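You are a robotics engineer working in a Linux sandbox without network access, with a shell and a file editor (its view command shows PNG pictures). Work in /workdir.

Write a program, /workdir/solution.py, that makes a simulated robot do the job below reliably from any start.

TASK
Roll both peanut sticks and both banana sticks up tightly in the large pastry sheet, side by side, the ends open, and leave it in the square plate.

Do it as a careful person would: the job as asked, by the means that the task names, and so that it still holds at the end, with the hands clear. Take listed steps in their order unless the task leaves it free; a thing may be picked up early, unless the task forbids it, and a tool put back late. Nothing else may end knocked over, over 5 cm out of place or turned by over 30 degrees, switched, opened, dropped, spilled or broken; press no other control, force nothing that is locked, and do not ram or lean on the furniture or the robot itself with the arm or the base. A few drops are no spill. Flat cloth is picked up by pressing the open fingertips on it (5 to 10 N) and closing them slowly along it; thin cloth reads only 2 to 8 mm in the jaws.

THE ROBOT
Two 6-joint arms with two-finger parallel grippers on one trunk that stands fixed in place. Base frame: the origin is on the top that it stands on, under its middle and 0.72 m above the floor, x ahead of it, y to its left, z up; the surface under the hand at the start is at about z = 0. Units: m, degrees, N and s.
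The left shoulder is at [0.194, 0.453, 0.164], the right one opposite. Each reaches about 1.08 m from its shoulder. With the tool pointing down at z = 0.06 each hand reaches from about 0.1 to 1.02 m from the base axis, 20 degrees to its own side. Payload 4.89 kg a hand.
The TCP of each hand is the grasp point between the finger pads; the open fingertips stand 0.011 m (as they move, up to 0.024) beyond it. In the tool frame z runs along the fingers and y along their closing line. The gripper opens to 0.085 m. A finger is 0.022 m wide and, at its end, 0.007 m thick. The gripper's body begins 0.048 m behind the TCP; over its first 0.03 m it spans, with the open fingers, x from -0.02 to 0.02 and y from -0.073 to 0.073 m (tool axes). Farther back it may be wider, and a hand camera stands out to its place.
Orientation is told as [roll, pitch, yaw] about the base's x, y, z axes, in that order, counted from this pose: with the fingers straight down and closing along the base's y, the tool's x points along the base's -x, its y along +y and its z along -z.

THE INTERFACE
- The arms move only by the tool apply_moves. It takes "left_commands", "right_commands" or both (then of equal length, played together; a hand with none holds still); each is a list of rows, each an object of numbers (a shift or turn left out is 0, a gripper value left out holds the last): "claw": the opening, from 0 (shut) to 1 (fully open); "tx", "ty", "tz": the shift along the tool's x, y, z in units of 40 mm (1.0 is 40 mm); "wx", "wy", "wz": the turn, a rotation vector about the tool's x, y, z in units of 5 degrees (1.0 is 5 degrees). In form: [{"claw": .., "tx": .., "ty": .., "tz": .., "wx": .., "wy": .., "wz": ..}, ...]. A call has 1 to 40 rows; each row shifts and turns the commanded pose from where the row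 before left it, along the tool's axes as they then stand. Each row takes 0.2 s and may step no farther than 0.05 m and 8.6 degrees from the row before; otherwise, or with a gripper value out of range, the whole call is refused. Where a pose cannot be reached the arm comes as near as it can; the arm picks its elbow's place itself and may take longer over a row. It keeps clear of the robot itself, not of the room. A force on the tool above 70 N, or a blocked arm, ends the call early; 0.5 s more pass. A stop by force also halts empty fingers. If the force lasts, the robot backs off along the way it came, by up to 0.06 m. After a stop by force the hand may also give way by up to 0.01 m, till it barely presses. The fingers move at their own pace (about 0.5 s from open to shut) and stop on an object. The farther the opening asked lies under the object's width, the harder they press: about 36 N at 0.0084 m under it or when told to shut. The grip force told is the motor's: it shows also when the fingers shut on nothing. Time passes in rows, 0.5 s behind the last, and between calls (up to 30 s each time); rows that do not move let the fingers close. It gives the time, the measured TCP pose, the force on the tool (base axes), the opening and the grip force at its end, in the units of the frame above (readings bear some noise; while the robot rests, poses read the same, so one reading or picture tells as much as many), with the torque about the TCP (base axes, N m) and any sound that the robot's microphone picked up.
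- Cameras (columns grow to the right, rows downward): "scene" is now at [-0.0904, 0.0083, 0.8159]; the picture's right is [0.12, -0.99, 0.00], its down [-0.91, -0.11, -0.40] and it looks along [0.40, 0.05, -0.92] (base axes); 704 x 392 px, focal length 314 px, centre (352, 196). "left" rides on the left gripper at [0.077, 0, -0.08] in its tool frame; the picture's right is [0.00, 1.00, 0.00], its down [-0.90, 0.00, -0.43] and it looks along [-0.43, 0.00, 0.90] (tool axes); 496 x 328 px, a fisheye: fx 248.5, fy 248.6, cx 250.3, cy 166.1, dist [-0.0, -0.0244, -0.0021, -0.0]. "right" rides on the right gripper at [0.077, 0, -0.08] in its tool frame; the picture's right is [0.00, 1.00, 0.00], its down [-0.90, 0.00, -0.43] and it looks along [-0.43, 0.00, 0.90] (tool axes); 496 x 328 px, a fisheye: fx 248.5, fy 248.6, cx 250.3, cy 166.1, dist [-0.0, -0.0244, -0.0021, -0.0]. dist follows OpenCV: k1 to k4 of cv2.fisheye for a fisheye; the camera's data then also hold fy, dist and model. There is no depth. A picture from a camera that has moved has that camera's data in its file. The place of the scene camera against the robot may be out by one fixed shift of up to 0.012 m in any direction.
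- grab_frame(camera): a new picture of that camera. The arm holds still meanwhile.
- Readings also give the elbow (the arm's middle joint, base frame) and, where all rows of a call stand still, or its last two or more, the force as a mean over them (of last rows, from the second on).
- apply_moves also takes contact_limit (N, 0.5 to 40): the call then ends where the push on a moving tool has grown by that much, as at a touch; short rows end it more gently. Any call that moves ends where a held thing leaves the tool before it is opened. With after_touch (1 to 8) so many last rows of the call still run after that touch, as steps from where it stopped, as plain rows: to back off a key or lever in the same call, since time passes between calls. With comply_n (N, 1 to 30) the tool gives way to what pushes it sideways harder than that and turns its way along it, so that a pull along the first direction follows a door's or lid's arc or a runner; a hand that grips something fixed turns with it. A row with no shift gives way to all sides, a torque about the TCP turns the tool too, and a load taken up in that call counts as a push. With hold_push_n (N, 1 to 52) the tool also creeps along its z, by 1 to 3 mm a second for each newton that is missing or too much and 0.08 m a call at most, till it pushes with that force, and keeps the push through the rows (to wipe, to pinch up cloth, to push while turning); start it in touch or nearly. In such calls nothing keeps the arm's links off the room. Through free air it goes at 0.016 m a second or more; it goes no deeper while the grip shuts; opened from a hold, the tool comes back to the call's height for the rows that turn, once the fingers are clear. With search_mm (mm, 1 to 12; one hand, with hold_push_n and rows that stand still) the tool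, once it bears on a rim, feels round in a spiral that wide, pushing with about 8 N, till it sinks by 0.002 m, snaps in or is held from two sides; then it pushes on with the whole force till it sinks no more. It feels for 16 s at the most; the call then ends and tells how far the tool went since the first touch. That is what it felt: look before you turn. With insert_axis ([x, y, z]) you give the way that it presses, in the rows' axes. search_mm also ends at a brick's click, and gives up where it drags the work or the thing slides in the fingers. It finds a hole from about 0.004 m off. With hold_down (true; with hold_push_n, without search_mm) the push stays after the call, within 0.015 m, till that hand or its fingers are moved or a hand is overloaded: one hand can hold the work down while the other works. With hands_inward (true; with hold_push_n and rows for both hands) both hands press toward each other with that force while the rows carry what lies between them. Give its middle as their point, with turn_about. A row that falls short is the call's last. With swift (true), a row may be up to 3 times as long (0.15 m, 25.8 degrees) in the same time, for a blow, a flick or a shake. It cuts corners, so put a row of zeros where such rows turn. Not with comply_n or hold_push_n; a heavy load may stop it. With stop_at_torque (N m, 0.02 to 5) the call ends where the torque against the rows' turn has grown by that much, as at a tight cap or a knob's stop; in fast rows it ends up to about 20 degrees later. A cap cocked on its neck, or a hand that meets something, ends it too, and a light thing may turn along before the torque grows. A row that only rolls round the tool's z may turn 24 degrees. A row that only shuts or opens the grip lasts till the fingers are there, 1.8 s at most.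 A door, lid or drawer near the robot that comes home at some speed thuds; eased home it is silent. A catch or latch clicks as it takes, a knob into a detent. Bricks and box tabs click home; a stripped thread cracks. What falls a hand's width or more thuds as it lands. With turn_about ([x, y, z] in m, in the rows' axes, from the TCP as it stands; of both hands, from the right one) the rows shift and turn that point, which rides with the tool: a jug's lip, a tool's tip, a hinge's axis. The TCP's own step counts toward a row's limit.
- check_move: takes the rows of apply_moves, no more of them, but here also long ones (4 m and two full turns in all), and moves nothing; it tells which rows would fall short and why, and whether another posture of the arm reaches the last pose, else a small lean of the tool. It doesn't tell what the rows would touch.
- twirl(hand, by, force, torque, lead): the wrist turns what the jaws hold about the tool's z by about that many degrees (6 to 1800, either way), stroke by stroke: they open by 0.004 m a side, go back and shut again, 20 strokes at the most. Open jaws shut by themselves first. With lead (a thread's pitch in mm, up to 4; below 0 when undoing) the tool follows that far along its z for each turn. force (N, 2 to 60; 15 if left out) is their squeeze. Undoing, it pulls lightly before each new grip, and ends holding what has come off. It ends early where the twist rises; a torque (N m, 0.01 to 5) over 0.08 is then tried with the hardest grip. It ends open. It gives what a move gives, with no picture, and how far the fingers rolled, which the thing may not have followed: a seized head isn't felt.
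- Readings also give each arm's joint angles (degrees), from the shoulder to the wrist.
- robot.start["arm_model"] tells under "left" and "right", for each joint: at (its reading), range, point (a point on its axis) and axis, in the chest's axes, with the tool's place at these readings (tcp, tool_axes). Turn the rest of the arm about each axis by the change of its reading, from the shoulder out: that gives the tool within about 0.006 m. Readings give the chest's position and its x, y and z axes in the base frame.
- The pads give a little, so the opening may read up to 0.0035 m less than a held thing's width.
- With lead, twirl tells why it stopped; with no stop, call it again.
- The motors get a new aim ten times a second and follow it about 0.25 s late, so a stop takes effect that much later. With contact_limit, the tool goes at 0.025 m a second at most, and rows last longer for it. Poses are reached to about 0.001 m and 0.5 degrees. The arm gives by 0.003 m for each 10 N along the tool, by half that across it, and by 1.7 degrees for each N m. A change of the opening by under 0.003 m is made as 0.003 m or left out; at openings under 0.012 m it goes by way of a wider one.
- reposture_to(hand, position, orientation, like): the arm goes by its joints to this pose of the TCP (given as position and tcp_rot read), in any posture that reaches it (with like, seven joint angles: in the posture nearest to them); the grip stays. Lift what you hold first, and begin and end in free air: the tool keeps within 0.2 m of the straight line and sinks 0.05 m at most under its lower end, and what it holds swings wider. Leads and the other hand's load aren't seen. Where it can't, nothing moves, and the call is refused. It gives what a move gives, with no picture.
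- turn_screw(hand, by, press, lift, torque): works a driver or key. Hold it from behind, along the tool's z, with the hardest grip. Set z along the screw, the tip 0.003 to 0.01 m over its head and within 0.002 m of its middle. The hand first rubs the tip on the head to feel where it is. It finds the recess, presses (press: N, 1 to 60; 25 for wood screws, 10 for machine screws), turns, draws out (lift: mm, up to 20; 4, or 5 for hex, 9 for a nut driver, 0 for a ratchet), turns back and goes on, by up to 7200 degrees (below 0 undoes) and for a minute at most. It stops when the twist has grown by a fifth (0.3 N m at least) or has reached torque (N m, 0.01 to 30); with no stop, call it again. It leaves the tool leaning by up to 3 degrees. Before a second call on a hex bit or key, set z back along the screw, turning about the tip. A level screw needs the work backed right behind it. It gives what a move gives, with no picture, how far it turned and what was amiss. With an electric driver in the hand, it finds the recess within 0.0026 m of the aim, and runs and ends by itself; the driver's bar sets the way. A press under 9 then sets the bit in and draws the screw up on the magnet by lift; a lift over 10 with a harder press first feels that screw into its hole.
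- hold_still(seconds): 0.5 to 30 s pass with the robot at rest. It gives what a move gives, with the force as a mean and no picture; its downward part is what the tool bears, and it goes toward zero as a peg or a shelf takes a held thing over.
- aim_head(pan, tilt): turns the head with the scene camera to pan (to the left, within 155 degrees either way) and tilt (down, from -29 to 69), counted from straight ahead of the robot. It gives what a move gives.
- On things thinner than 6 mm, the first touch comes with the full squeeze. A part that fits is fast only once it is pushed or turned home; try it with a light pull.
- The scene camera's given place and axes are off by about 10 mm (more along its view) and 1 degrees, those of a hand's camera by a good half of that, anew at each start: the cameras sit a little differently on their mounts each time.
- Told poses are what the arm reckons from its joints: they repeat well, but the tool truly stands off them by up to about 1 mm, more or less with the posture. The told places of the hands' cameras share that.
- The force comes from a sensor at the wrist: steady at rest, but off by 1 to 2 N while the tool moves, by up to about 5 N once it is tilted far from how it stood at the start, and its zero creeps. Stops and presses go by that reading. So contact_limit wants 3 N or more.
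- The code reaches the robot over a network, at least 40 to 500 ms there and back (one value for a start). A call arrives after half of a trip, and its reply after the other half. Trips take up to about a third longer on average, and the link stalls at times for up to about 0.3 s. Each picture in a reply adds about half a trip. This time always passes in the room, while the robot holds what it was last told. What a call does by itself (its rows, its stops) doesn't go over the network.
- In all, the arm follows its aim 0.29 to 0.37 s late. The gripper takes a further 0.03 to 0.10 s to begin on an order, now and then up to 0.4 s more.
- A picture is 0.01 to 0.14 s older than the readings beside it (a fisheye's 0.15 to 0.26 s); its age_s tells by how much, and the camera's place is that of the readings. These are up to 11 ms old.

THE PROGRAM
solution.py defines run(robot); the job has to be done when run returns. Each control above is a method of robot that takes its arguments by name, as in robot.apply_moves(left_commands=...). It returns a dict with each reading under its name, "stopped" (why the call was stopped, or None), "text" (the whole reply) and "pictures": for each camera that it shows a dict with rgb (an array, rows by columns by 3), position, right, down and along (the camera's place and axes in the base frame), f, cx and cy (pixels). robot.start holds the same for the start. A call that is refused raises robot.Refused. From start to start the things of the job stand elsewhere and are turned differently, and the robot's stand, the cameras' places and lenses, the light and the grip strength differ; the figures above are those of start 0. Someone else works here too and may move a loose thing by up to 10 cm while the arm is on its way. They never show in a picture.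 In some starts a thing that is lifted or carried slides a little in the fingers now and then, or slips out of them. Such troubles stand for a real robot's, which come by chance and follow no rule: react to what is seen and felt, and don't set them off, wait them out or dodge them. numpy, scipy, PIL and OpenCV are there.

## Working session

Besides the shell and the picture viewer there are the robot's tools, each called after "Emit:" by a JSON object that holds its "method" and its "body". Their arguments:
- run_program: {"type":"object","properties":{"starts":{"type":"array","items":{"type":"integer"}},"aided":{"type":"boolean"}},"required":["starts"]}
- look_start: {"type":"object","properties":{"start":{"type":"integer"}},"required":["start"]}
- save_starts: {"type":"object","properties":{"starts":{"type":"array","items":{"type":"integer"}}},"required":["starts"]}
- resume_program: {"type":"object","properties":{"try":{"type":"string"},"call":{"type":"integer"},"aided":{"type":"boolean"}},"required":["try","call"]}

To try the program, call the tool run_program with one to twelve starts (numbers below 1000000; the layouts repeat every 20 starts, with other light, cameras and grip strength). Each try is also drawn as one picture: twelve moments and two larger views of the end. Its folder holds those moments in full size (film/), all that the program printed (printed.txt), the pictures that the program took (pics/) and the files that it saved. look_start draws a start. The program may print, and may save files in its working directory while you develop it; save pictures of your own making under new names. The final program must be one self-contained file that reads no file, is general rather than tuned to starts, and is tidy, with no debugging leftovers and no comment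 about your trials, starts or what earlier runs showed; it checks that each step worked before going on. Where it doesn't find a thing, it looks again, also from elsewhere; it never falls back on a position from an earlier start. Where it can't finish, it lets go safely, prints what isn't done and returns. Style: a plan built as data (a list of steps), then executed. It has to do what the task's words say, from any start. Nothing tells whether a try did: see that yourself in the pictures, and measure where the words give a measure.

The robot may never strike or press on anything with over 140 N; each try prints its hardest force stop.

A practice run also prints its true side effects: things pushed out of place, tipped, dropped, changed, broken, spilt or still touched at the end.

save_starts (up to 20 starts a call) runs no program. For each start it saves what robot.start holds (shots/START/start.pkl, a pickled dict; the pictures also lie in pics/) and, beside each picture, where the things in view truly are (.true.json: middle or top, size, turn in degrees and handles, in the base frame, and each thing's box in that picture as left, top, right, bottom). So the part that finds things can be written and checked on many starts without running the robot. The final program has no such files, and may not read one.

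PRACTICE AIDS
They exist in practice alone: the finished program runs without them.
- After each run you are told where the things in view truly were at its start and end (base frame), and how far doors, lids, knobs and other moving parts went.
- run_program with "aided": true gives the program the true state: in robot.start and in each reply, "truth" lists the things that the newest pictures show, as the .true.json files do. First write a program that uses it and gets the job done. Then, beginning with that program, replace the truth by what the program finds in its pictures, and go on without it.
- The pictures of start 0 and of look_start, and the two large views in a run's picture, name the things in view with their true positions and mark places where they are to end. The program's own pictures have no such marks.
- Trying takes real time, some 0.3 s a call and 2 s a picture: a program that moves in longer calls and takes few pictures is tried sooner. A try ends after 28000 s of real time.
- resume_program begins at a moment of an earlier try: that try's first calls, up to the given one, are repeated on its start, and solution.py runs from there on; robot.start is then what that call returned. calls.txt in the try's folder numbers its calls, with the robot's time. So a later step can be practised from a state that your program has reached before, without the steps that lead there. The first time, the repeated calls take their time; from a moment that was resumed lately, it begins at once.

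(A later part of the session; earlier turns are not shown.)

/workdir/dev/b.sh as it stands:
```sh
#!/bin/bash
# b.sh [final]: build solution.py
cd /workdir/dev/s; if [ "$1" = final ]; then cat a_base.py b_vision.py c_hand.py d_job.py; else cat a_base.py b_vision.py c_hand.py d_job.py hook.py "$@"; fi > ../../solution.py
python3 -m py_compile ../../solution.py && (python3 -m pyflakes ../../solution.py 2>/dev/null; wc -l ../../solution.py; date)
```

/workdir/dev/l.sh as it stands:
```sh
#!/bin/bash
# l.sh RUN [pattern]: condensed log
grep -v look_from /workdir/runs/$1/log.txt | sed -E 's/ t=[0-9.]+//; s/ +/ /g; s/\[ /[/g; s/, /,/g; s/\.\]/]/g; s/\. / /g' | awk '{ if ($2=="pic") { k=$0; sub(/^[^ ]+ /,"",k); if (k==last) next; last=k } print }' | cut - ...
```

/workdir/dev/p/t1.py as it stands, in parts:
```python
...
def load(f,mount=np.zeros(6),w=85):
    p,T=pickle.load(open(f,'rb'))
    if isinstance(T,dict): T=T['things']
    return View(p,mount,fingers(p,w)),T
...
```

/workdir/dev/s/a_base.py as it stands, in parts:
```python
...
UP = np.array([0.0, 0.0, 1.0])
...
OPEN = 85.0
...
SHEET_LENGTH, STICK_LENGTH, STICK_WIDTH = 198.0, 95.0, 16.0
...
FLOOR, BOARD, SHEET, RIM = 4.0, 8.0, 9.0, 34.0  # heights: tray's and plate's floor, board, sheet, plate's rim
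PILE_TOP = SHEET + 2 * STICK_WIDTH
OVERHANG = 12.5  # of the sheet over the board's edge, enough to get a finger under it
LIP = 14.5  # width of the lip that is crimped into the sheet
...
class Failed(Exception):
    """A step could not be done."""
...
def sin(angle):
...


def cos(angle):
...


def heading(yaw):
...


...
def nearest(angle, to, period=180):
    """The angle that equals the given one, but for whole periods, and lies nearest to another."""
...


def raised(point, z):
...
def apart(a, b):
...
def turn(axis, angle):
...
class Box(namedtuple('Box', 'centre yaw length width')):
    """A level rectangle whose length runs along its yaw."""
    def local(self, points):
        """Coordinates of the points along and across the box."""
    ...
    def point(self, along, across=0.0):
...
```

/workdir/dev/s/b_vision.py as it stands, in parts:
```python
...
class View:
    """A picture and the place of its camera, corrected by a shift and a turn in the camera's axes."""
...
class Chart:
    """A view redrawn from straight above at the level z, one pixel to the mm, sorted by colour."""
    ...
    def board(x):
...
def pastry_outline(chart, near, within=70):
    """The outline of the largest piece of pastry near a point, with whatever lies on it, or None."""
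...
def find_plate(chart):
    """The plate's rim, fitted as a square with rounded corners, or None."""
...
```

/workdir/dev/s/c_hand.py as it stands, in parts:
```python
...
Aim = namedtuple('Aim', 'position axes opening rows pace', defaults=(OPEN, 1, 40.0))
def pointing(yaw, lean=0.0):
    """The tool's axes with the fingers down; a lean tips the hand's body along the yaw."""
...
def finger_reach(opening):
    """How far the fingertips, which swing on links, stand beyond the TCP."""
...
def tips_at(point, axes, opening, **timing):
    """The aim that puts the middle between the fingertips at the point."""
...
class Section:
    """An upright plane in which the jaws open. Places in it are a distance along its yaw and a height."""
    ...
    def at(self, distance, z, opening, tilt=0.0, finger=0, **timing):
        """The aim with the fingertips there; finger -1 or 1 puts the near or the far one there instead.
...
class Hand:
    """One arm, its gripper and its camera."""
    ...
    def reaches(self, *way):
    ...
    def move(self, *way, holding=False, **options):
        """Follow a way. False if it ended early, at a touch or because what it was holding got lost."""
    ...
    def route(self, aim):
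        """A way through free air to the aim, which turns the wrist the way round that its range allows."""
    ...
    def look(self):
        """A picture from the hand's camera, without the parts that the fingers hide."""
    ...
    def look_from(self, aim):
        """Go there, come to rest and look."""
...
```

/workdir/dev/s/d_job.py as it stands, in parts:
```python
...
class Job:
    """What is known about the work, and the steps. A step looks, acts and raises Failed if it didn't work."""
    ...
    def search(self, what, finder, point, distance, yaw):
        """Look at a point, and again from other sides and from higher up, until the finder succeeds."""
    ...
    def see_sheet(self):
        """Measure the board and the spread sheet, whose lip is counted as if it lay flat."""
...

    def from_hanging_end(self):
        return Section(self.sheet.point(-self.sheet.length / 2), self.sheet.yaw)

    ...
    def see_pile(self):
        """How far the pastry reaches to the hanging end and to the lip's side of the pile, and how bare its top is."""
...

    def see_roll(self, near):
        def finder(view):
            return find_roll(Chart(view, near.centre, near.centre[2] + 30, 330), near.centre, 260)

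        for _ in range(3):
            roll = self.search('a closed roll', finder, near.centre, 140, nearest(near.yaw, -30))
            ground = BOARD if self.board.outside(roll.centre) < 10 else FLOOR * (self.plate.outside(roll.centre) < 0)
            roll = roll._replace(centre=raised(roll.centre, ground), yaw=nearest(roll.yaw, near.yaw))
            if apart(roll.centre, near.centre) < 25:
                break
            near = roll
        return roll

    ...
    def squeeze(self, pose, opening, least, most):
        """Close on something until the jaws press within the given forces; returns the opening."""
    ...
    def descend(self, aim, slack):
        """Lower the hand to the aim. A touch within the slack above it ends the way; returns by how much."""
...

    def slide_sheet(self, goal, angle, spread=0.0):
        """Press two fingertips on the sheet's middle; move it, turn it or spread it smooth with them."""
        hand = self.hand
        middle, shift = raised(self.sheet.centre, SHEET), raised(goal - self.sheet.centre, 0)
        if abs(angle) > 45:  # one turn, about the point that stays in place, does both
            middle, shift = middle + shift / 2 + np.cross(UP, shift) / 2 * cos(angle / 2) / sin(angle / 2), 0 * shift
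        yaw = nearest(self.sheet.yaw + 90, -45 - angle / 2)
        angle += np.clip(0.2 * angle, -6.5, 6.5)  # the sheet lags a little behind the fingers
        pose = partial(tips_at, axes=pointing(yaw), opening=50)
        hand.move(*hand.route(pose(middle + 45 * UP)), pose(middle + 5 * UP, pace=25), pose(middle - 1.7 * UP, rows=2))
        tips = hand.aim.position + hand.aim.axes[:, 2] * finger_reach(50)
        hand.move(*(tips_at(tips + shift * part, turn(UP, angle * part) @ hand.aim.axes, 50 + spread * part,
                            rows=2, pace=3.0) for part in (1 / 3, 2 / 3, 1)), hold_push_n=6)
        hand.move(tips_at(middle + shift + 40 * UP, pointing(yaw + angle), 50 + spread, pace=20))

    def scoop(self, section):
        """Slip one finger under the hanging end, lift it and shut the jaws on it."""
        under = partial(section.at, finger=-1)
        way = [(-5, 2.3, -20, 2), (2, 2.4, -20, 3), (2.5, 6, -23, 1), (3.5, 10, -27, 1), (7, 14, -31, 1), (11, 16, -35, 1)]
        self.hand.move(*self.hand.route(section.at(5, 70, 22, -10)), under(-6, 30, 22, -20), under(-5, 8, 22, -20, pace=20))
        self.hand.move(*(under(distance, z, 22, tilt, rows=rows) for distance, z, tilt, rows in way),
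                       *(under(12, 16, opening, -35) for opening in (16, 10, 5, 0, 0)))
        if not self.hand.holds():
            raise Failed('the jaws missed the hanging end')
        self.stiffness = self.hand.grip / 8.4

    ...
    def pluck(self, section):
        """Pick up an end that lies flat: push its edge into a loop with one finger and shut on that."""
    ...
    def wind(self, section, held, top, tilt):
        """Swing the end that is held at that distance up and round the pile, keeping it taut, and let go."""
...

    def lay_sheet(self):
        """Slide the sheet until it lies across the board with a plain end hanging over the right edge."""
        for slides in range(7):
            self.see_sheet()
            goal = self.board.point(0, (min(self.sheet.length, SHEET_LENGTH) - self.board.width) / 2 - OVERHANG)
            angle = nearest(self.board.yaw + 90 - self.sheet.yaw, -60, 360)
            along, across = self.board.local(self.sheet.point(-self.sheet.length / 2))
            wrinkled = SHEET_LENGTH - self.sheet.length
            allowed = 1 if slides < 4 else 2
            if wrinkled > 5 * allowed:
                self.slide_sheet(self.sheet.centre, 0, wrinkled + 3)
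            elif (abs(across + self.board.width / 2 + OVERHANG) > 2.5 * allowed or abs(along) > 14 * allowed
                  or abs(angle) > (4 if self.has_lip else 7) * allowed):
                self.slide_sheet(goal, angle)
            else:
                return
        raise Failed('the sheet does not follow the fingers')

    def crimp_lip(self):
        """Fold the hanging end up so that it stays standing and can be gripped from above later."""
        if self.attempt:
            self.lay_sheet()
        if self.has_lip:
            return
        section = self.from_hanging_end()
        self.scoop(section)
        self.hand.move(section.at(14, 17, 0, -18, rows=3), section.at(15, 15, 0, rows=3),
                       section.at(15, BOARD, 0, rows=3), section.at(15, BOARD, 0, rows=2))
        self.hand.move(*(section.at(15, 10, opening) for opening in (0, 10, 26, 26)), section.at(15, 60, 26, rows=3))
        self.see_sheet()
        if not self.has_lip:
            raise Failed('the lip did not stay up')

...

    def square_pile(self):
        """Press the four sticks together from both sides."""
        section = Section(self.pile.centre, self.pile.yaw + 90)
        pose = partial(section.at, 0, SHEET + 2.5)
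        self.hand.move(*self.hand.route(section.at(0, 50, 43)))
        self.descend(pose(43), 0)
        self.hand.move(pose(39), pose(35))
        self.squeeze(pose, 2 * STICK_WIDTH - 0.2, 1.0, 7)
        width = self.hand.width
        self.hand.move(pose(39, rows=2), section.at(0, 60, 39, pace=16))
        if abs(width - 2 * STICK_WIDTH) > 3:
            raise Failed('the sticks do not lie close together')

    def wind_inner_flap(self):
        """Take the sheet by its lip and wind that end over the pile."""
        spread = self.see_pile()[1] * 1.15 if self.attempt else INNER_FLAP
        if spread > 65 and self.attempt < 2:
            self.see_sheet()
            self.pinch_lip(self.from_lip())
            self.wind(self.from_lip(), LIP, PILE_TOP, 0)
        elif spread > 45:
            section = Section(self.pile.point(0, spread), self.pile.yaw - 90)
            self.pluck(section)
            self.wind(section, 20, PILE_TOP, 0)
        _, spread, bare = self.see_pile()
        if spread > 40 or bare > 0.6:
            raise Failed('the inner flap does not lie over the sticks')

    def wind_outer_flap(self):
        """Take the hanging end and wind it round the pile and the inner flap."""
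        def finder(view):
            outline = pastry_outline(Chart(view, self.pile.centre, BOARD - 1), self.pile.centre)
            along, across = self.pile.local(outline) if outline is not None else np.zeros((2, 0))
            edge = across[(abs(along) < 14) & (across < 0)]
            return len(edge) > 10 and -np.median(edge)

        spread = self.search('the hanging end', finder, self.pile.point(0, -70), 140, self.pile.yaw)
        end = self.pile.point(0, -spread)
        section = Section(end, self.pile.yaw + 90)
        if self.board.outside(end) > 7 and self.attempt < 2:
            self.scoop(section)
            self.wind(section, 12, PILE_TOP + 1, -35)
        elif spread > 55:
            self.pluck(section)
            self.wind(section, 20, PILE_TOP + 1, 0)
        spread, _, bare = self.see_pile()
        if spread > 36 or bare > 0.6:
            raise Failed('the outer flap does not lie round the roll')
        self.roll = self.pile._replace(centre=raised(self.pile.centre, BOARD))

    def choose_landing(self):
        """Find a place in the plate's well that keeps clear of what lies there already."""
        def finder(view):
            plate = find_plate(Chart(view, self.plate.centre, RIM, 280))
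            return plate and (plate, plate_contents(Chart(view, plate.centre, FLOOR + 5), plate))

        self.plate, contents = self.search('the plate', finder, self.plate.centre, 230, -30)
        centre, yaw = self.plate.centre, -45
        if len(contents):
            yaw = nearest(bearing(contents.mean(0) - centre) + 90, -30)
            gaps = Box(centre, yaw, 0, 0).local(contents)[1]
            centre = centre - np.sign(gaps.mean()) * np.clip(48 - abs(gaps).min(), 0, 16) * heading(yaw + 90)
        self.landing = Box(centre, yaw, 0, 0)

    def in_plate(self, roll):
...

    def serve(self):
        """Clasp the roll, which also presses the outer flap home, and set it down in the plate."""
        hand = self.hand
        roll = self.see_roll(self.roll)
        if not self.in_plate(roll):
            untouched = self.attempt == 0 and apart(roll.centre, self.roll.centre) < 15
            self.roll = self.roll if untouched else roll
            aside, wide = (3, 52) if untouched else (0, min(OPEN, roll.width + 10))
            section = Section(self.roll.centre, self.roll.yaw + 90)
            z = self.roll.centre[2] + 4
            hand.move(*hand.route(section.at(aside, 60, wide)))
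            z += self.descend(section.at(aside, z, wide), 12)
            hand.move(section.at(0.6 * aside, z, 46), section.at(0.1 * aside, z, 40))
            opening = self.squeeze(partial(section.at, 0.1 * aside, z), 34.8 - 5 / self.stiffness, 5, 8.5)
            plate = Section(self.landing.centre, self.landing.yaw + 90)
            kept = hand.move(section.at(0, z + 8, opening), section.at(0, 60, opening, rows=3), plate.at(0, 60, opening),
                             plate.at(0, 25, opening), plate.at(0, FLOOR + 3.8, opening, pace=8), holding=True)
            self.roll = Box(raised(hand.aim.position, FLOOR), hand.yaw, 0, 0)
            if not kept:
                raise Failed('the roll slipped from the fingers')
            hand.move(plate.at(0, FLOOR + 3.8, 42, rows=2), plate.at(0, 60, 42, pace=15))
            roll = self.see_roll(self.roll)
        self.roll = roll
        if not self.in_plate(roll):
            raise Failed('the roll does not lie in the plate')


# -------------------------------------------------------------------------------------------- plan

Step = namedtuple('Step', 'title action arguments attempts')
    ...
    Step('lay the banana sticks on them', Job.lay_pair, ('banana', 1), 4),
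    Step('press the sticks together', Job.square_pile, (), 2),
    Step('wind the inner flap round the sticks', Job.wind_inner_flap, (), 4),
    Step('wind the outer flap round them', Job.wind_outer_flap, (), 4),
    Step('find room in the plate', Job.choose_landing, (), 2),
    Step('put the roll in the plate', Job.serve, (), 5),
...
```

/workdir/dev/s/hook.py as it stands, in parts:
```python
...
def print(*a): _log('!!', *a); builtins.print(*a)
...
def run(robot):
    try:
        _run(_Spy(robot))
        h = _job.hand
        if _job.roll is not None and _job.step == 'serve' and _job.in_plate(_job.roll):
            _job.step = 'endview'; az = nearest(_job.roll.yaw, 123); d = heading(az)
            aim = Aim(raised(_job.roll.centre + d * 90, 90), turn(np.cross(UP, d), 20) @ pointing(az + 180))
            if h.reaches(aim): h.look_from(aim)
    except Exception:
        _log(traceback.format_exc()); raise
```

```bash
cd /workdir; dev/l.sh 043_start2 170 | grep -vE "shift_sticks|descend|squeeze|square_pile"
```

```text
== lay the sheet across the board call 30
[33] pic [[181,-109,8],[306,-112,7],[311,80,8],[187,83,8]] p[244 286 12]y3 p[246 245 12]y3 b[248 204 12]y3 b[251 163 12]y3
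 seen the spread sheet [B(247.7,-0.5,8 y-0.0 203.7x199.6) B(246.1,-15.3,8 y268.4 191.6x122.9) False]
[34] slide_sheet l7 p=[246.3 -14.8 29.9] r=[0.0,0.2,-1.7] F=[-1.2,1.2,5.1] w=50.6 g=0.7 
[35] slide_sheet l6 p=[246.2 -15.3 27.9] r=[0.0,0.1,-1.7] F=[-1.1,0.2,4.8] w=59.5 g=0.2 
[36] slide_sheet l3 p=[246.1 -15.1 66.9] r=[0.0,0.1,-1.7] F=[-0.2,-0.3,0.0] w=59.2 g=0.0 
[39] pic [[181,-110,8],[306,-113,7],[312,80,8],[187,83,8]] p[244 286 12]y3 p[246 245 12]y3 b[248 204 12]y3 b[251 163 12]y3
 seen the spread sheet [B(247.7,-0.2,8 y-0.1 203.7x199.6) B(246.1,-15.4,8 y268.3 192.4x122.5) False]
[40] slide_sheet l7 p=[246.1 -15.3 29.7] r=[0.0,-0.2,-1.7] F=[-1.4,1.0,7.2] w=50.9 g=0.5 
[41] slide_sheet l6 p=[246 -15.6 27.7] r=[0.0,-0.1,-1.7] F=[-2.4,-0.6,6.9] w=59.5 g=0.8 
[42] slide_sheet l3 p=[246 -15 66.7] r=[0.0,-0.2,-1.7] F=[-0.1,-0.3,-0.4] w=58.9 g=0.0 
[45] pic [[181,-110,8],[306,-114,7],[312,80,8],[187,83,8]] p[244 286 12]y3 p[246 245 12]y3 b[248 204 12]y3 b[251 163 12]y3
 seen the spread sheet [B(247.7,-0.4,8 y0.0 203.7x199.6) B(246.3,-16.2,8 y268.3 192.7x123.0) False]
[46] slide_sheet l7 p=[246.2 -16.6 29.6] r=[0.1,0.2,-1.4] F=[-1.1,0.1,6.7] w=50.6 g=0.6 
[47] slide_sheet l6 p=[246.3 -16.4 27.8] r=[0.1,0.2,-1.4] F=[-1.0,0.1,6.5] w=59.2 g=0.3 
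[48] slide_sheet l3 p=[246.4 -16.1 67 ] r=[0.0,0.1,-1.9] F=[0.0,-0.3,0.3] w=58.9 g=0.1 
[51] pic [[181,-110,8],[306,-115,7],[312,80,8],[187,83,8]] p[244 286 12]y3 p[246 245 12]y3 b[248 204 12]y3 b[251 163 12]y3
 seen the spread sheet [B(247.6,-0.5,8 y0.0 203.7x199.6) B(246.5,-16.8,8 y268.0 192.2x122.8) False]
[52] slide_sheet l7 p=[246 -16.9 29.8] r=[0.1,0.1,-1.8] F=[-1.5,0.8,7.2] w=50.6 g=1.3 
[53] slide_sheet l6 p=[245.8 -17.4 27.8] r=[0.2,0.1,-1.8] F=[-0.7,0.0,6.2] w=59.5 g=0.1 
[54] slide_sheet l3 p=[246.4 -16 66.5] r=[0.1,0.0,-1.8] F=[0.2,-0.6,-0.3] w=59.2 g=0.0 
[57] pic [[180,-111,7],[305,-116,6],[312,80,8],[187,84,8]] p[244 286 12]y3 p[246 245 12]y3 b[248 204 12]y3 b[251 163 12]y3
 seen the spread sheet [B(247.6,-0.5,8 y-0.1 203.7x199.6) B(245.8,-16.5,8 y268.2 194.6x121.9) False]
== crimp a lip into the hanging end call 57
[58] scoop l7 p=[242.7 -116.8 34.5] r=[19.8,-0.2,-2.0] F=[1.6,-0.7,0.1] w=22.4 g=0.0 
[59] scoop l14 p=[243.1 -116.2 35.8] r=[34.9,0.0,-2.0] F=[2.4,-0.2,-0.2] w=1.3 g=20.6 
[60] crimp_lip l11 p=[243.7 -99.6 33.2] r=[-0.1,-0.2,-1.9] F=[-0.6,1.5,5.5] w=1.3 g=21.1 
[61] crimp_lip l7 p=[243.4 -99.1 83.7] r=[-0.2,-0.2,-1.9] F=[-0.2,-0.3,-0.1] w=26.2 g=0.0 
[64] pic [[185,-107,27],[302,-107,29],[312,80,8],[187,84,8]] p[244 286 12]y3 p[246 245 12]y3 b[248 204 12]y3 b[251 163 12]y3
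 seen the spread sheet [B(247.4,-0.4,8 y-0.1 203.7x199.6) B(246.4,-12.3,8 y268.9 185.3x122.7) True]
== turn the sheet round call 64
 seen the spread sheet [B(247.4,-0.6,8 y-0.0 203.7x199.6) B(246.7,-12.1,8 y268.9 186.3x123.2) True]
[68] slide_sheet l7 p=[247.3 -16.3 29.7] r=[0.0,0.0,-1.3] F=[-1.2,0.8,7.3] w=50.9 g=0.9 
[69] slide_sheet l9 p=[247 -16.7 29.8] r=[0.1,-0.2,173.5] F=[-3.4,0.7,5.1] w=50.9 g=0.5 
[70] slide_sheet l3 p=[247.4 -15.7 68.8] r=[0.2,0.3,173.1] F=[-0.2,-0.1,0.2] w=50.6 g=0.1 
[73] pic [[301,81,27],[186,65,29],[208,-122,3],[331,-101,8]] p[244 286 12]y3 p[246 245 12]y3 b[248 204 12]y3 b[251 163 12]y3
 seen the spread sheet [B(247.6,-0.3,8 y-0.2 203.7x199.6) B(254.6,-22.4,8 y98.8 182.9x122.3) True]
[74] slide_sheet l7 p=[253.9 -18 29.6] r=[0.1,-0.1,9.2] F=[-0.5,0.2,6.1] w=50.9 g=0.7 
[75] slide_sheet l6 p=[254.1 -18.6 27.7] r=[0.1,-0.1,9.2] F=[-0.4,0.1,6.8] w=59.5 g=1.1 
[76] slide_sheet l3 p=[254.3 -17.1 66.6] r=[0.1,-0.1,8.7] F=[-0.2,-0.6,0.2] w=59.2 g=0.1 
[79] pic [[300,82,27],[185,65,30],[208,-122,3],[331,-103,8]] p[244 286 12]y3 p[246 245 12]y3 b[248 204 12]y3 b[251 163 12]y3
 seen the spread sheet [B(247.5,-0.5,8 y-0.0 203.7x199.6) B(254.7,-22.4,8 y98.4 184.3x122.8) True]
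[80] slide_sheet l7 p=[254.6 -18.4 30 ] r=[-0.2,-0.1,8.3] F=[-1.4,-0.4,6.6] w=50.9 g=0.7 
[81] slide_sheet l6 p=[249.5 -17.4 29.5] r=[-0.3,-0.3,-1.5] F=[1.2,-0.7,6.1] w=50.9 g=0.7 
[82] slide_sheet l3 p=[246 -15.3 68.6] r=[-0.1,0.3,-1.8] F=[0.0,-0.6,0.1] w=49.9 g=0.2 
[85] pic [[303,80,27],[187,67,29],[190,-115,6],[315,-112,7]] p[244 286 12]y3 p[246 245 12]y3 b[248 204 12]y3 b[251 163 12]y3
 seen the spread sheet [B(247.6,-0.6,8 y-0.1 203.7x199.6) B(249.9,-22.1,8 y92.0 183.4x121.2) True]
[86] slide_sheet l7 p=[250.1 -17.4 29.7] r=[0.1,0.0,1.8] F=[-1.4,-0.2,7.1] w=50.9 g=0.8 
[87] slide_sheet l6 p=[250 -17.8 27.9] r=[0.1,0.0,1.8] F=[-1.0,-0.3,6.5] w=59.5 g=0.0 
[88] slide_sheet l3 p=[250 -17.7 66.2] r=[0.1,0.0,1.8] F=[0.0,-0.6,0.0] w=59.2 g=0.1 
[91] pic [[304,80,27],[188,69,30],[190,-115,6],[315,-112,7]] p[244 286 12]y3 p[246 245 12]y3 b[248 204 12]y3 b[251 163 12]y3
 seen the spread sheet [B(247.6,-0.8,8 y-0.1 203.7x199.6) B(249.9,-22.1,8 y91.7 185.0x122.7) True]
== lay the peanut sticks on the sheet call 91
 seen a peanut stick [B(246.3,244.6,4 y3.6 90.3x13.4) B(243.7,285.3,4 y3.5 90.9x13.5)]
[104] pic [[305,81,26],[188,71,29],[191,-116,6],[316,-112,7]] p[250 0 17]y2 p[250 -17 17]y2 b[248 204 12]y3 b[251 163 12]y3
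 seen a peanut stick [B(249.6,-1.4,9 y2.0 91.8x15.3) B(249.6,-16.9,9 y1.7 91.9x15.4)]
== lay the banana sticks on them call 104
 seen a banana stick [B(250.5,162.9,4 y3.2 89.6x14.2) B(248.0,203.5,4 y3.3 90.7x14.3)]
[117] pic [[305,81,26],[188,71,29],[191,-116,6],[316,-112,7]] p[250 0 16]y2 p[250 -17 16]y2 b[251 0 33]y2 b[251 -16 33]y2
 seen a banana stick [B(249.5,-0.8,25 y2.0 92.0x15.9) B(250.4,-16.8,25 y1.8 91.8x15.9)]
== press the sticks together call 117
== wind the inner flap round the sticks call 122
[125] pic [[305,81,26],[188,71,29],[191,-116,6],[316,-112,7]] p[249 -1 17]y2 p[249 -17 17]y2 b[250 -1 33]y1 b[251 -17 33]y2
 seen the spread sheet [B(247.6,-0.4,8 y-0.1 203.7x199.6) B(249.8,-21.2,8 y91.8 185.4x121.7) True]
[126] pinch_lip l13 p=[246.8 65.8 35 ] r=[0.1,0.0,1.6] F=[0.4,-0.6,0.4] w=1.3 g=21.1 
[128] wind l15 p=[249.9 -40.1 62.5] r=[60.0,0.1,1.6] F=[3.2,-0.2,0.4] w=1.3 g=20.9 
[129] wind l12 p=[249.1 -29.1 100.6] r=[0.0,0.0,1.5] F=[0.1,-0.8,-0.2] w=14.4 g=0.1 
[132] pic [[308,-29,35],[190,-30,35],[191,-116,6],[316,-112,7]] p[249 -1 17]y2 p[249 -17 17]y2 b[250 -1 33]y2 b[251 -17 33]y2
 seen the pastry [92.32 20.90 0.00]
== wind the outer flap round them call 132
 seen the hanging end 106.24
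[136] scoop l6 p=[252.7 -117.9 35.4] r=[19.7,0.1,1.6] F=[1.4,-1.3,0.1] w=21.8 g=0.0 
[137] scoop l14 p=[252.3 -116.8 36.5] r=[34.5,0.0,1.5] F=[2.6,-0.6,0.0] w=1.3 g=20.7 
[138] check<wind left hand would fall short: row 12,13 (row 12: the arm would meet the robot's body; short by 0.007 m and 5.0 degrees; another pos
[139] check<wind left hand would fall short: row 12 (row 12: the arm would meet the robot's body; short by 0.01 m and 7.0 degrees; no clear posture
[141] wind l15 p=[248.3 38.2 63.2] r=[-44.9,0.1,1.6] F=[-3.1,-0.1,1.4] w=1.3 g=20.8 
[142] wind l10 p=[248.3 31.1 99.3] r=[-0.3,0.2,1.7] F=[0.1,-0.4,0.1] w=14.1 g=0.2 
[145] pic [[310,-26,39],[189,-28,39],[187,19,30],[312,22,32]] p[249 -1 17]y2 p[249 -17 17]y2 b[250 -1 33]y1 b[251 -17 33]y1
 seen the pastry [21.54 28.20 0.00]
== find room in the plate call 145
 seen the plate [B(475.5,-201.5,4 y2.7 269.6x269.6) <2273>]
 landing B(472.7,-204.2,4 y-46.3 0.0x0.0)
== put the roll in the plate call 148
 seen a closed roll B(251.9,-5.7,38 y1.3 128.7x47.7)
[152] serve l2 p=[249.4 -5.9 80.8] r=[0.0,-0.1,2.0] F=[-0.1,-0.1,0.8] w=52.5 g=0.0 
[154] serve l2 p=[250 -7.9 35.1] r=[-0.1,-0.2,2.0] F=[-0.1,-0.1,0.2] w=39.7 g=0.2 
[156] serve l16 p=[473.5 -203.8 32.8] r=[-0.2,0.0,-46.2] F=[0.1,-0.2,-0.7] w=34.9 g=7.2 
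[157] serve l6 p=[472.7 -204.4 81.7] r=[0.3,0.2,-46.2] F=[-0.1,-0.6,-0.2] w=41.6 g=0.0 
[160] pic [[497,-262,32],[418,-172,33],[452,-140,25],[535,-232,30]] p[480 -198 13]y-46 p[467 -209 13]y-46 b[480 -199 29]y-46 b[467 -210 29]y-47
 seen a closed roll B(476.0,-204.8,34 y131.3 128.2x45.6)
!! The roll lies in the plate.
```

```bash
cd /workdir; python3 dev/side.py /tmp/a.png 3 60 436 0 328 1.35 runs/042_start3/v109* runs/042_start3/v126* runs/042_start3/v129* runs/043_start2/v145* runs/043_start2/v160* runs/043_start2/v163* 2>&1 | grep -v WARN; ls runs/043_start2/*end*
```

```text
runs/043_start2/v163_endview.pkl
runs/043_start2/v163_endview.png
```

View /tmp/a.png

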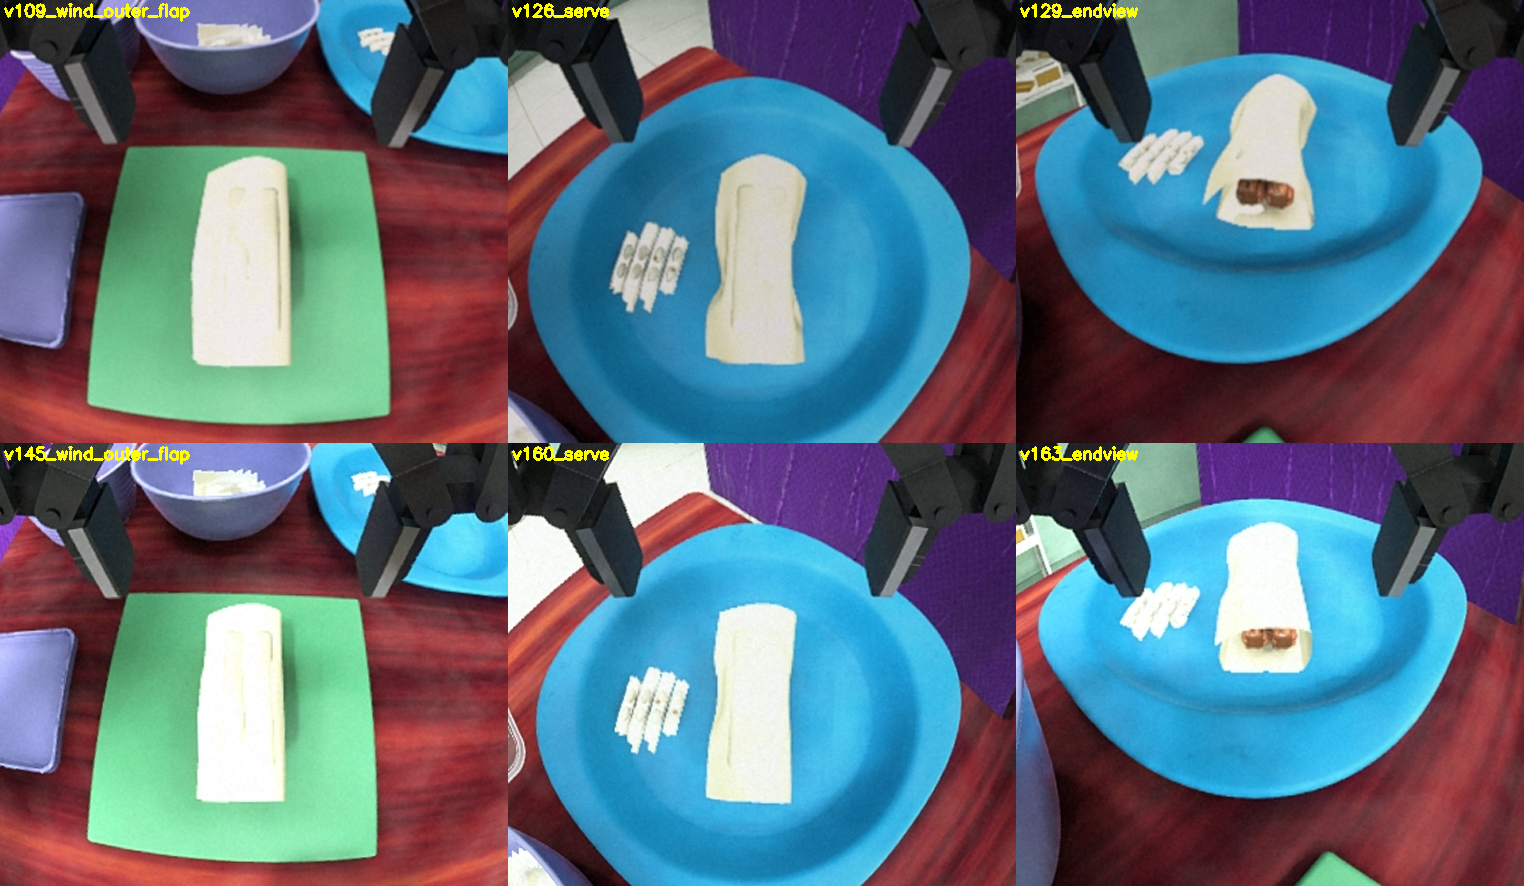

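```bash
cd /workdir; ls runs/039_start0 runs/039_start0/pics | head -60; python3 dev/side.py /tmp/a.png 3 0 496 0 328 1 runs/039_start0/v_plate.png runs/039_start8/v_plate.png runs/039_start15/v_plate.png; grep -n "def pic" -A12 dev/lib.py
```

```text
runs/039_start0:
calls.txt
film
film.png
log.txt
pics
printed.txt
s50.pkl
s50.png
solution.py
v_cal0.pkl
v_cal0.png
v_cal1.pkl
v_cal1.png
v_cal2.pkl
v_cal2.png
v_carry0.pkl
v_carry0.png
v_carry1.pkl
v_carry1.png
v_crimp.pkl
v_crimp.png
v_crimp2.pkl
v_crimp2.png
v_drag.pkl
v_drag.png
v_end.pkl
v_end.png
v_foldA.pkl
v_foldA.png
v_foldB.pkl
v_foldB.png
v_plate.pkl
v_plate.png
v_stack0.pkl
v_stack0.png
v_stack1.pkl
v_stack1.png
v_tray0.pkl
v_tray0.png
v_tray1.pkl
v_tray1.png
v_twist.pkl
v_twist.png
v_twist2.pkl
v_twist2.png

runs/039_start0/pics:
000_left.json
000_left.png
000_right.json
000_right.png
000_scene.json
000_scene.png
007_left.json
007_left.png
009_left.json
009_left.png
011_left.json
011_left.png
98:    def pic(s, cam, name=None):
99-        t0 = time.time()
100-        r = s.r.grab_frame(camera=cam); s.n += 1
101-        p = r['pictures'][cam]
102-        s.seen = r.get('truth')
103-        if name:
104-            cv2.imwrite(name + '.png', p['rgb'][:, :, ::-1])
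105-            pickle.dump((p, s.seen), open(name + '.pkl', 'wb'))
106-        return p
107-
108-def things(truth, name):
109-    if isinstance(truth, dict): truth = truth.get('things', truth)
110-    return [t for t in truth if t['name'].endswith(name)]
```

View /tmp/a.png

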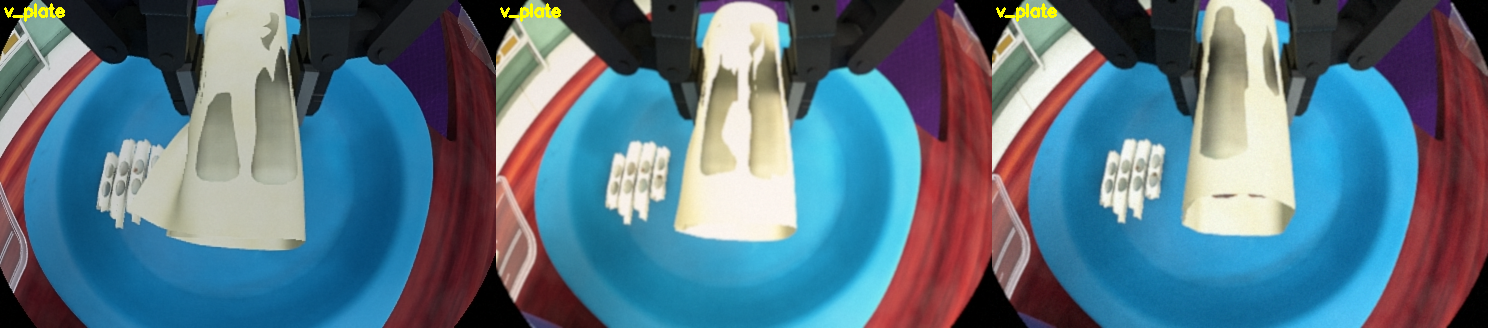

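```bash
cd /workdir; cat > /tmp/t.py <<'E'
import pickle, glob, sys
exec(open('/workdir/dev/s/a_base.py').read() + open('/workdir/dev/s/b_vision.py').read() + open('/workdir/dev/s/c_hand.py').read())
np.set_printoptions(suppress=True, precision=1)
for f in sorted(glob.glob('/workdir/runs/03[89]*/v_plate.pkl')):
    p, T = pickle.load(open(f, 'rb'))
    T = T.get('things') if isinstance(T, dict) else T
    t = [t for t in T if t['name'] == 'square plate'][0]; c = np.array(t['centre']) * 1000
    axes = pointing(-57); position = np.r_[c[:2] - 12 * heading(33)[:2], 60 + finger_reach(35)]
    reach, half = finger_reach(35), 17.5
    profile = ((0, reach), (9, reach), (-2, reach - 36), (24, reach - 36), (20, -50), (-18, -50))
    fingers = [position + np.array([(x, side * (half + y), z) for x in (-12, 12) for y, z in profile]) @ axes.T for side in (-1, 1)]
    b = find_plate(Chart(View(p, hidden=fingers), c, RIM, 280))
    print(f[-26:], c, b and (b.centre - c, round(b.yaw, 1), round(b.length)))
E
python3 /tmp/t.py
```

```text
uns/038_start0/v_plate.pkl [ 430. -151.   18.] (array([  0.8,   0.3, -14. ]), np.float64(4.0), 281)
uns/038_start1/v_plate.pkl [ 480. -151.   18.] (array([ -6.3,   3.7, -14. ]), np.float64(4.2), 260)
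ns/038_start13/v_plate.pkl [ 430. -251.   18.] (array([ -0.3,  -0.9, -14. ]), np.float64(3.0), 274)
ns/038_start14/v_plate.pkl [ 430. -251.   18.] (array([ -5.5,   4.1, -14. ]), np.float64(3.6), 244)
ns/038_start15/v_plate.pkl [ 480. -201.   18.] (array([ -3.5,  -3.3, -14. ]), np.float64(4.4), 259)
uns/038_start4/v_plate.pkl [ 430. -151.   18.] (array([ -7.7,   4.9, -14. ]), np.float64(4.5), 251)
uns/038_start7/v_plate.pkl [ 430. -151.   18.] (array([ -9.1,  -0.5, -14. ]), np.float64(4.1), 246)
uns/038_start8/v_plate.pkl [ 480. -151.   18.] (array([ -3.8,  -0. , -14. ]), np.float64(5.1), 252)
uns/039_start0/v_plate.pkl [ 430. -151.   18.] (array([  1.5,  -0. , -14. ]), np.float64(4.1), 281)
ns/039_start13/v_plate.pkl [ 430. -251.   18.] (array([ -0.1,  -2. , -14. ]), np.float64(3.5), 274)
ns/039_start14/v_plate.pkl [ 430. -251.   18.] (array([ -5.6,   3.2, -14. ]), np.float64(3.8), 244)
ns/039_start15/v_plate.pkl [ 480. -201.   18.] (array([ -2.7,  -3.2, -14. ]), np.float64(4.0), 258)
uns/039_start7/v_plate.pkl [ 430. -151.   18.] (array([ -9. ,  -0.7, -14. ]), np.float64(4.2), 247)
uns/039_start8/v_plate.pkl [ 480. -151.   18.] (array([ -3.9,  -0.2, -14. ]), np.float64(5.2), 252)
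```

```bash
cd /workdir; python3 - <<'E'
p='/workdir/dev/s/a_base.py'; s=open(p).read()
s=s.replace("OVERHANG = 12.5 ","OVERHANG = 11.5 ")
open(p,'w').write(s)
p='/workdir/dev/s/d_job.py'; s=open(p).read()
old=s[s.index("    def slide_sheet(self, goal, angle"):s.index("    def scoop(self, section):")]
new='''    def slide_sheet(self, goal, angle):
        """Press two fingertips on the sheet's middle, and move and turn it with them."""
        hand = self.hand
        middle, shift = raised(self.sheet.centre, SHEET), raised(goal - self.sheet.centre, 0)
        if abs(angle) > 45:  # one turn, about the point that stays in place, does both
            middle, shift = middle + shift / 2 + np.cross(UP, shift) / 2 * cos(angle / 2) / sin(angle / 2), 0 * shift
        yaw = nearest(self.sheet.yaw + 90, -45 - angle / 2)
        angle += np.clip(0.2 * angle, -6.5, 6.5)  # the sheet lags a little behind the fingers
        pose = partial(tips_at, axes=pointing(yaw), opening=50)
        hand.move(*hand.route(pose(middle + 45 * UP)), pose(middle + 5 * UP, pace=25), pose(middle - 1.7 * UP, rows=2))
        start, rows = hand.aim, max(2, abs(angle) / 24)
        hand.move(*(Aim(start.position + shift * part, turn(UP, angle * part) @ start.axes, 50, rows, 3.0)
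                    for part in (1 / 3, 2 / 3, 1)), hold_push_n=6)
        hand.move(tips_at(middle + shift + 40 * UP, pointing(yaw + angle), 50, pace=20))

    def clasp_pile(self, shift=0.0):
        """Press the pile together from both sides, and slide it that far across itself."""
        section = Section(self.pile.centre, self.pile.yaw + 90)
        z = SHEET + 2.5
        self.hand.move(*self.hand.route(section.at(0, 50, 45)))
        self.descend(section.at(0, z, 45), 0)
        self.hand.move(section.at(0, z, 40), section.at(0, z, 36))
        opening = self.squeeze(partial(section.at, 0, z), 2 * STICK_WIDTH - 0.2, 1.0, 7)
        width = self.hand.width
        self.hand.move(section.at(shift, z, opening, pace=3.0), section.at(shift, z, 39, rows=2),
                       section.at(shift, 60, 39, pace=16))
        self.pile = self.pile._replace(centre=self.pile.point(0, shift))
        if abs(width - 2 * STICK_WIDTH) > 3.5:
            raise Failed('the sticks do not lie close together')

'''
s=s.replace(old,new)
old=s[s.index("    def lay_sheet(self):"):s.index("    def crimp_lip(self):")]
new='''    def lay_sheet(self):
        """Slide the sheet until it lies across the board with a plain end hanging over the right edge."""
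        for slides in range(6):
            self.see_sheet()
            end = self.sheet.point(-self.sheet.length / 2)
            angle = nearest(self.board.yaw + 90 - self.sheet.yaw, -60, 360)
            allowed = 1 if slides < 3 else 1.6
            if (abs(self.overhang(end) - OVERHANG) < 2.5 * allowed and abs(self.board.local(end)[0]) < 14 * allowed
                    and abs(angle) < (4 if self.has_lip else 7) * allowed):
                return
            length = min(self.sheet.length, SHEET_LENGTH)
            self.slide_sheet(self.board.point(0, (length - self.board.width) / 2 - OVERHANG), angle)
        raise Failed('the sheet does not follow the fingers')

'''
s=s.replace(old,new)
s=s.replace('''    def from_hanging_end(self):''','''    def overhang(self, end):
        return -self.board.local(end)[1] - self.board.width / 2

    def from_hanging_end(self):''')
old=s[s.index("    def square_pile(self):"):s.index("    def wind_inner_flap(self):")]
s=s.replace(old,"")
s=s.replace("Job.square_pile","Job.clasp_pile")
old=s[s.index("    def wind_outer_flap(self):"):s.index("    def choose_landing(self):")]
new='''    def wind_outer_flap(self):
        """Take the hanging end and wind it round the pile and the inner flap."""
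        end = self.see_outer_end()
        excess = self.overhang(end) - OVERHANG
        if apart(end, self.pile.centre) > 85 and abs(excess) > (2 if self.attempt else 4):
            self.clasp_pile(excess)
            end = self.see_outer_end()
        section = Section(end, self.pile.yaw + 90)
        if self.overhang(end) > 5 and self.attempt < 3:
            self.scoop(section)
            self.wind(section, 12, PILE_TOP + 1, -35)
        elif apart(end, self.pile.centre) > 55:
            self.pluck(section)
            self.wind(section, 20, PILE_TOP + 1, 0)
        spread, _, bare = self.see_pile()
        if spread > 36 or bare > 0.6:
            raise Failed('the outer flap does not lie round the roll')
        self.roll = self.pile._replace(centre=raised(self.pile.centre, BOARD))

    def tighten(self):
        """Clasp the roll lightly near both ends, so that the outer flap lies close all along it."""
        hand, z = self.hand, BOARD + 4
        for along in (-42, 42):
            section = Section(self.roll.point(along), self.roll.yaw + 90)
            above = hand.route(section.at(4, 60, 60))
            if hand.reaches(*above, section.at(4, z, 60), section.at(0, z, 36)):
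                hand.move(*above, section.at(4, 45, 60))
                self.descend(section.at(4, z, 60), 0)
                hand.move(section.at(3, z, 54), section.at(2, z, 48), section.at(1, z, 42), section.at(0, z, 35.5, rows=4),
                          section.at(0, z, 44, rows=2), section.at(0, 60, 44, pace=16))

'''
s=s.replace(old,new)
s=s.replace('''    def see_roll(self, near):''','''    def see_outer_end(self):
        """The middle of the sheet's edge on the side of the pile that has no lip."""
        def finder(view):
            outline = pastry_outline(Chart(view, self.pile.centre, BOARD - 1), self.pile.centre)
            along, across = np.zeros((2, 0)) if outline is None else self.pile.local(outline)
            edge = across[(abs(along) < 14) & (across < 0)]
            return len(edge) > 10 and np.median(edge)

        return self.pile.point(0, self.search('the hanging end', finder, self.pile.point(0, -70), 140, self.pile.yaw))

    def see_roll(self, near):''')
old=s[s.index("    def serve(self):"):s.index("# -------------------------------------------------------------------------------------------- plan")]
new='''    def carry_roll(self, opening):
        """Carry the roll to its landing place, following the plate if that has been moved, and set it down."""
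        def go(*way):
            if not self.hand.move(*way, holding=True):
                self.roll = Box(raised(self.hand.aim.position, FLOOR), self.hand.yaw, 0, 0)
                raise Failed('the roll slipped from the fingers')

        held = self.hand.aim._replace(opening=opening)
        lift = [held._replace(position=held.position + rise * UP, rows=rows) for rise, rows in ((8, 1), (48, 3))]
        for z in (60, 150, 60, 150):
            landing = Section(self.landing.centre, self.landing.yaw + 90)
            go(*lift, landing.at(0, z, opening), landing.at(0, z, opening))
            lift = []
            plate = find_plate(Chart(self.hand.look(), self.plate.centre, RIM, 300))
            if plate and apart(plate.centre, self.plate.centre) < 15:
                break
            if plate:
                self.landing = self.landing._replace(centre=self.landing.centre + plate.centre - self.plate.centre)
                self.plate = self.plate._replace(centre=plate.centre)
        self.roll = self.landing
        landing = Section(self.landing.centre, self.landing.yaw + 90)
        go(landing.at(0, 25, opening), landing.at(0, FLOOR + 3.8, opening, pace=8))
        self.hand.move(landing.at(0, FLOOR + 3.8, 42, rows=2), landing.at(0, 60, 42, pace=15))

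    def serve(self):
        """Clasp the roll in the middle, which also presses the outer flap home, and put it in the plate."""
        hand = self.hand
        roll = self.see_roll(self.roll)
        if not self.in_plate(roll):
            untouched = self.attempt == 0 and apart(roll.centre, self.roll.centre) < 15
            self.roll = self.roll if untouched else roll
            aside, wide = (3, 52) if untouched else (0, min(OPEN, roll.width + 10))
            section = Section(self.roll.centre, self.roll.yaw + 90)
            z = self.roll.centre[2] + 4
            hand.move(*hand.route(section.at(aside, 60, wide)))
            z += self.descend(section.at(aside, z, wide), 12)
            hand.move(section.at(0.6 * aside, z, 46), section.at(0, z, 40))
            self.carry_roll(self.squeeze(partial(section.at, 0, z), 34.8 - 5 / self.stiffness, 5, 8.5))
            roll = self.see_roll(self.roll)
        self.roll = roll
        if not self.in_plate(roll):
            raise Failed('the roll does not lie in the plate')


'''
s=s.replace(old,new)
s=s.replace("""    Step('find room in the plate'""","""    Step('tighten the roll', Job.tighten, (), 2),
    Step('find room in the plate'""")
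open(p,'w').write(s)
p='/workdir/dev/s/hook.py'; s=open(p).read()
s=s.replace("""            if h.reaches(aim): h.look_from(aim)
""","""            if h.reaches(aim): h.look_from(aim)
        if robot.start.get('truth'):  # keep the reply short: look away
            robot.aim_head(pan=150, tilt=-25)
            r = Hand(robot, 'right'); r.aim = Aim(np.array(h.reply['right_position']) * 1000, pointing(-20))
            r.move(r.aim._replace(axes=pointing(-110)))
""")
open(p,'w').write(s)
E
dev/b.sh
```

```text
1186 ../../solution.py
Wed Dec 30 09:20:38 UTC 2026
```

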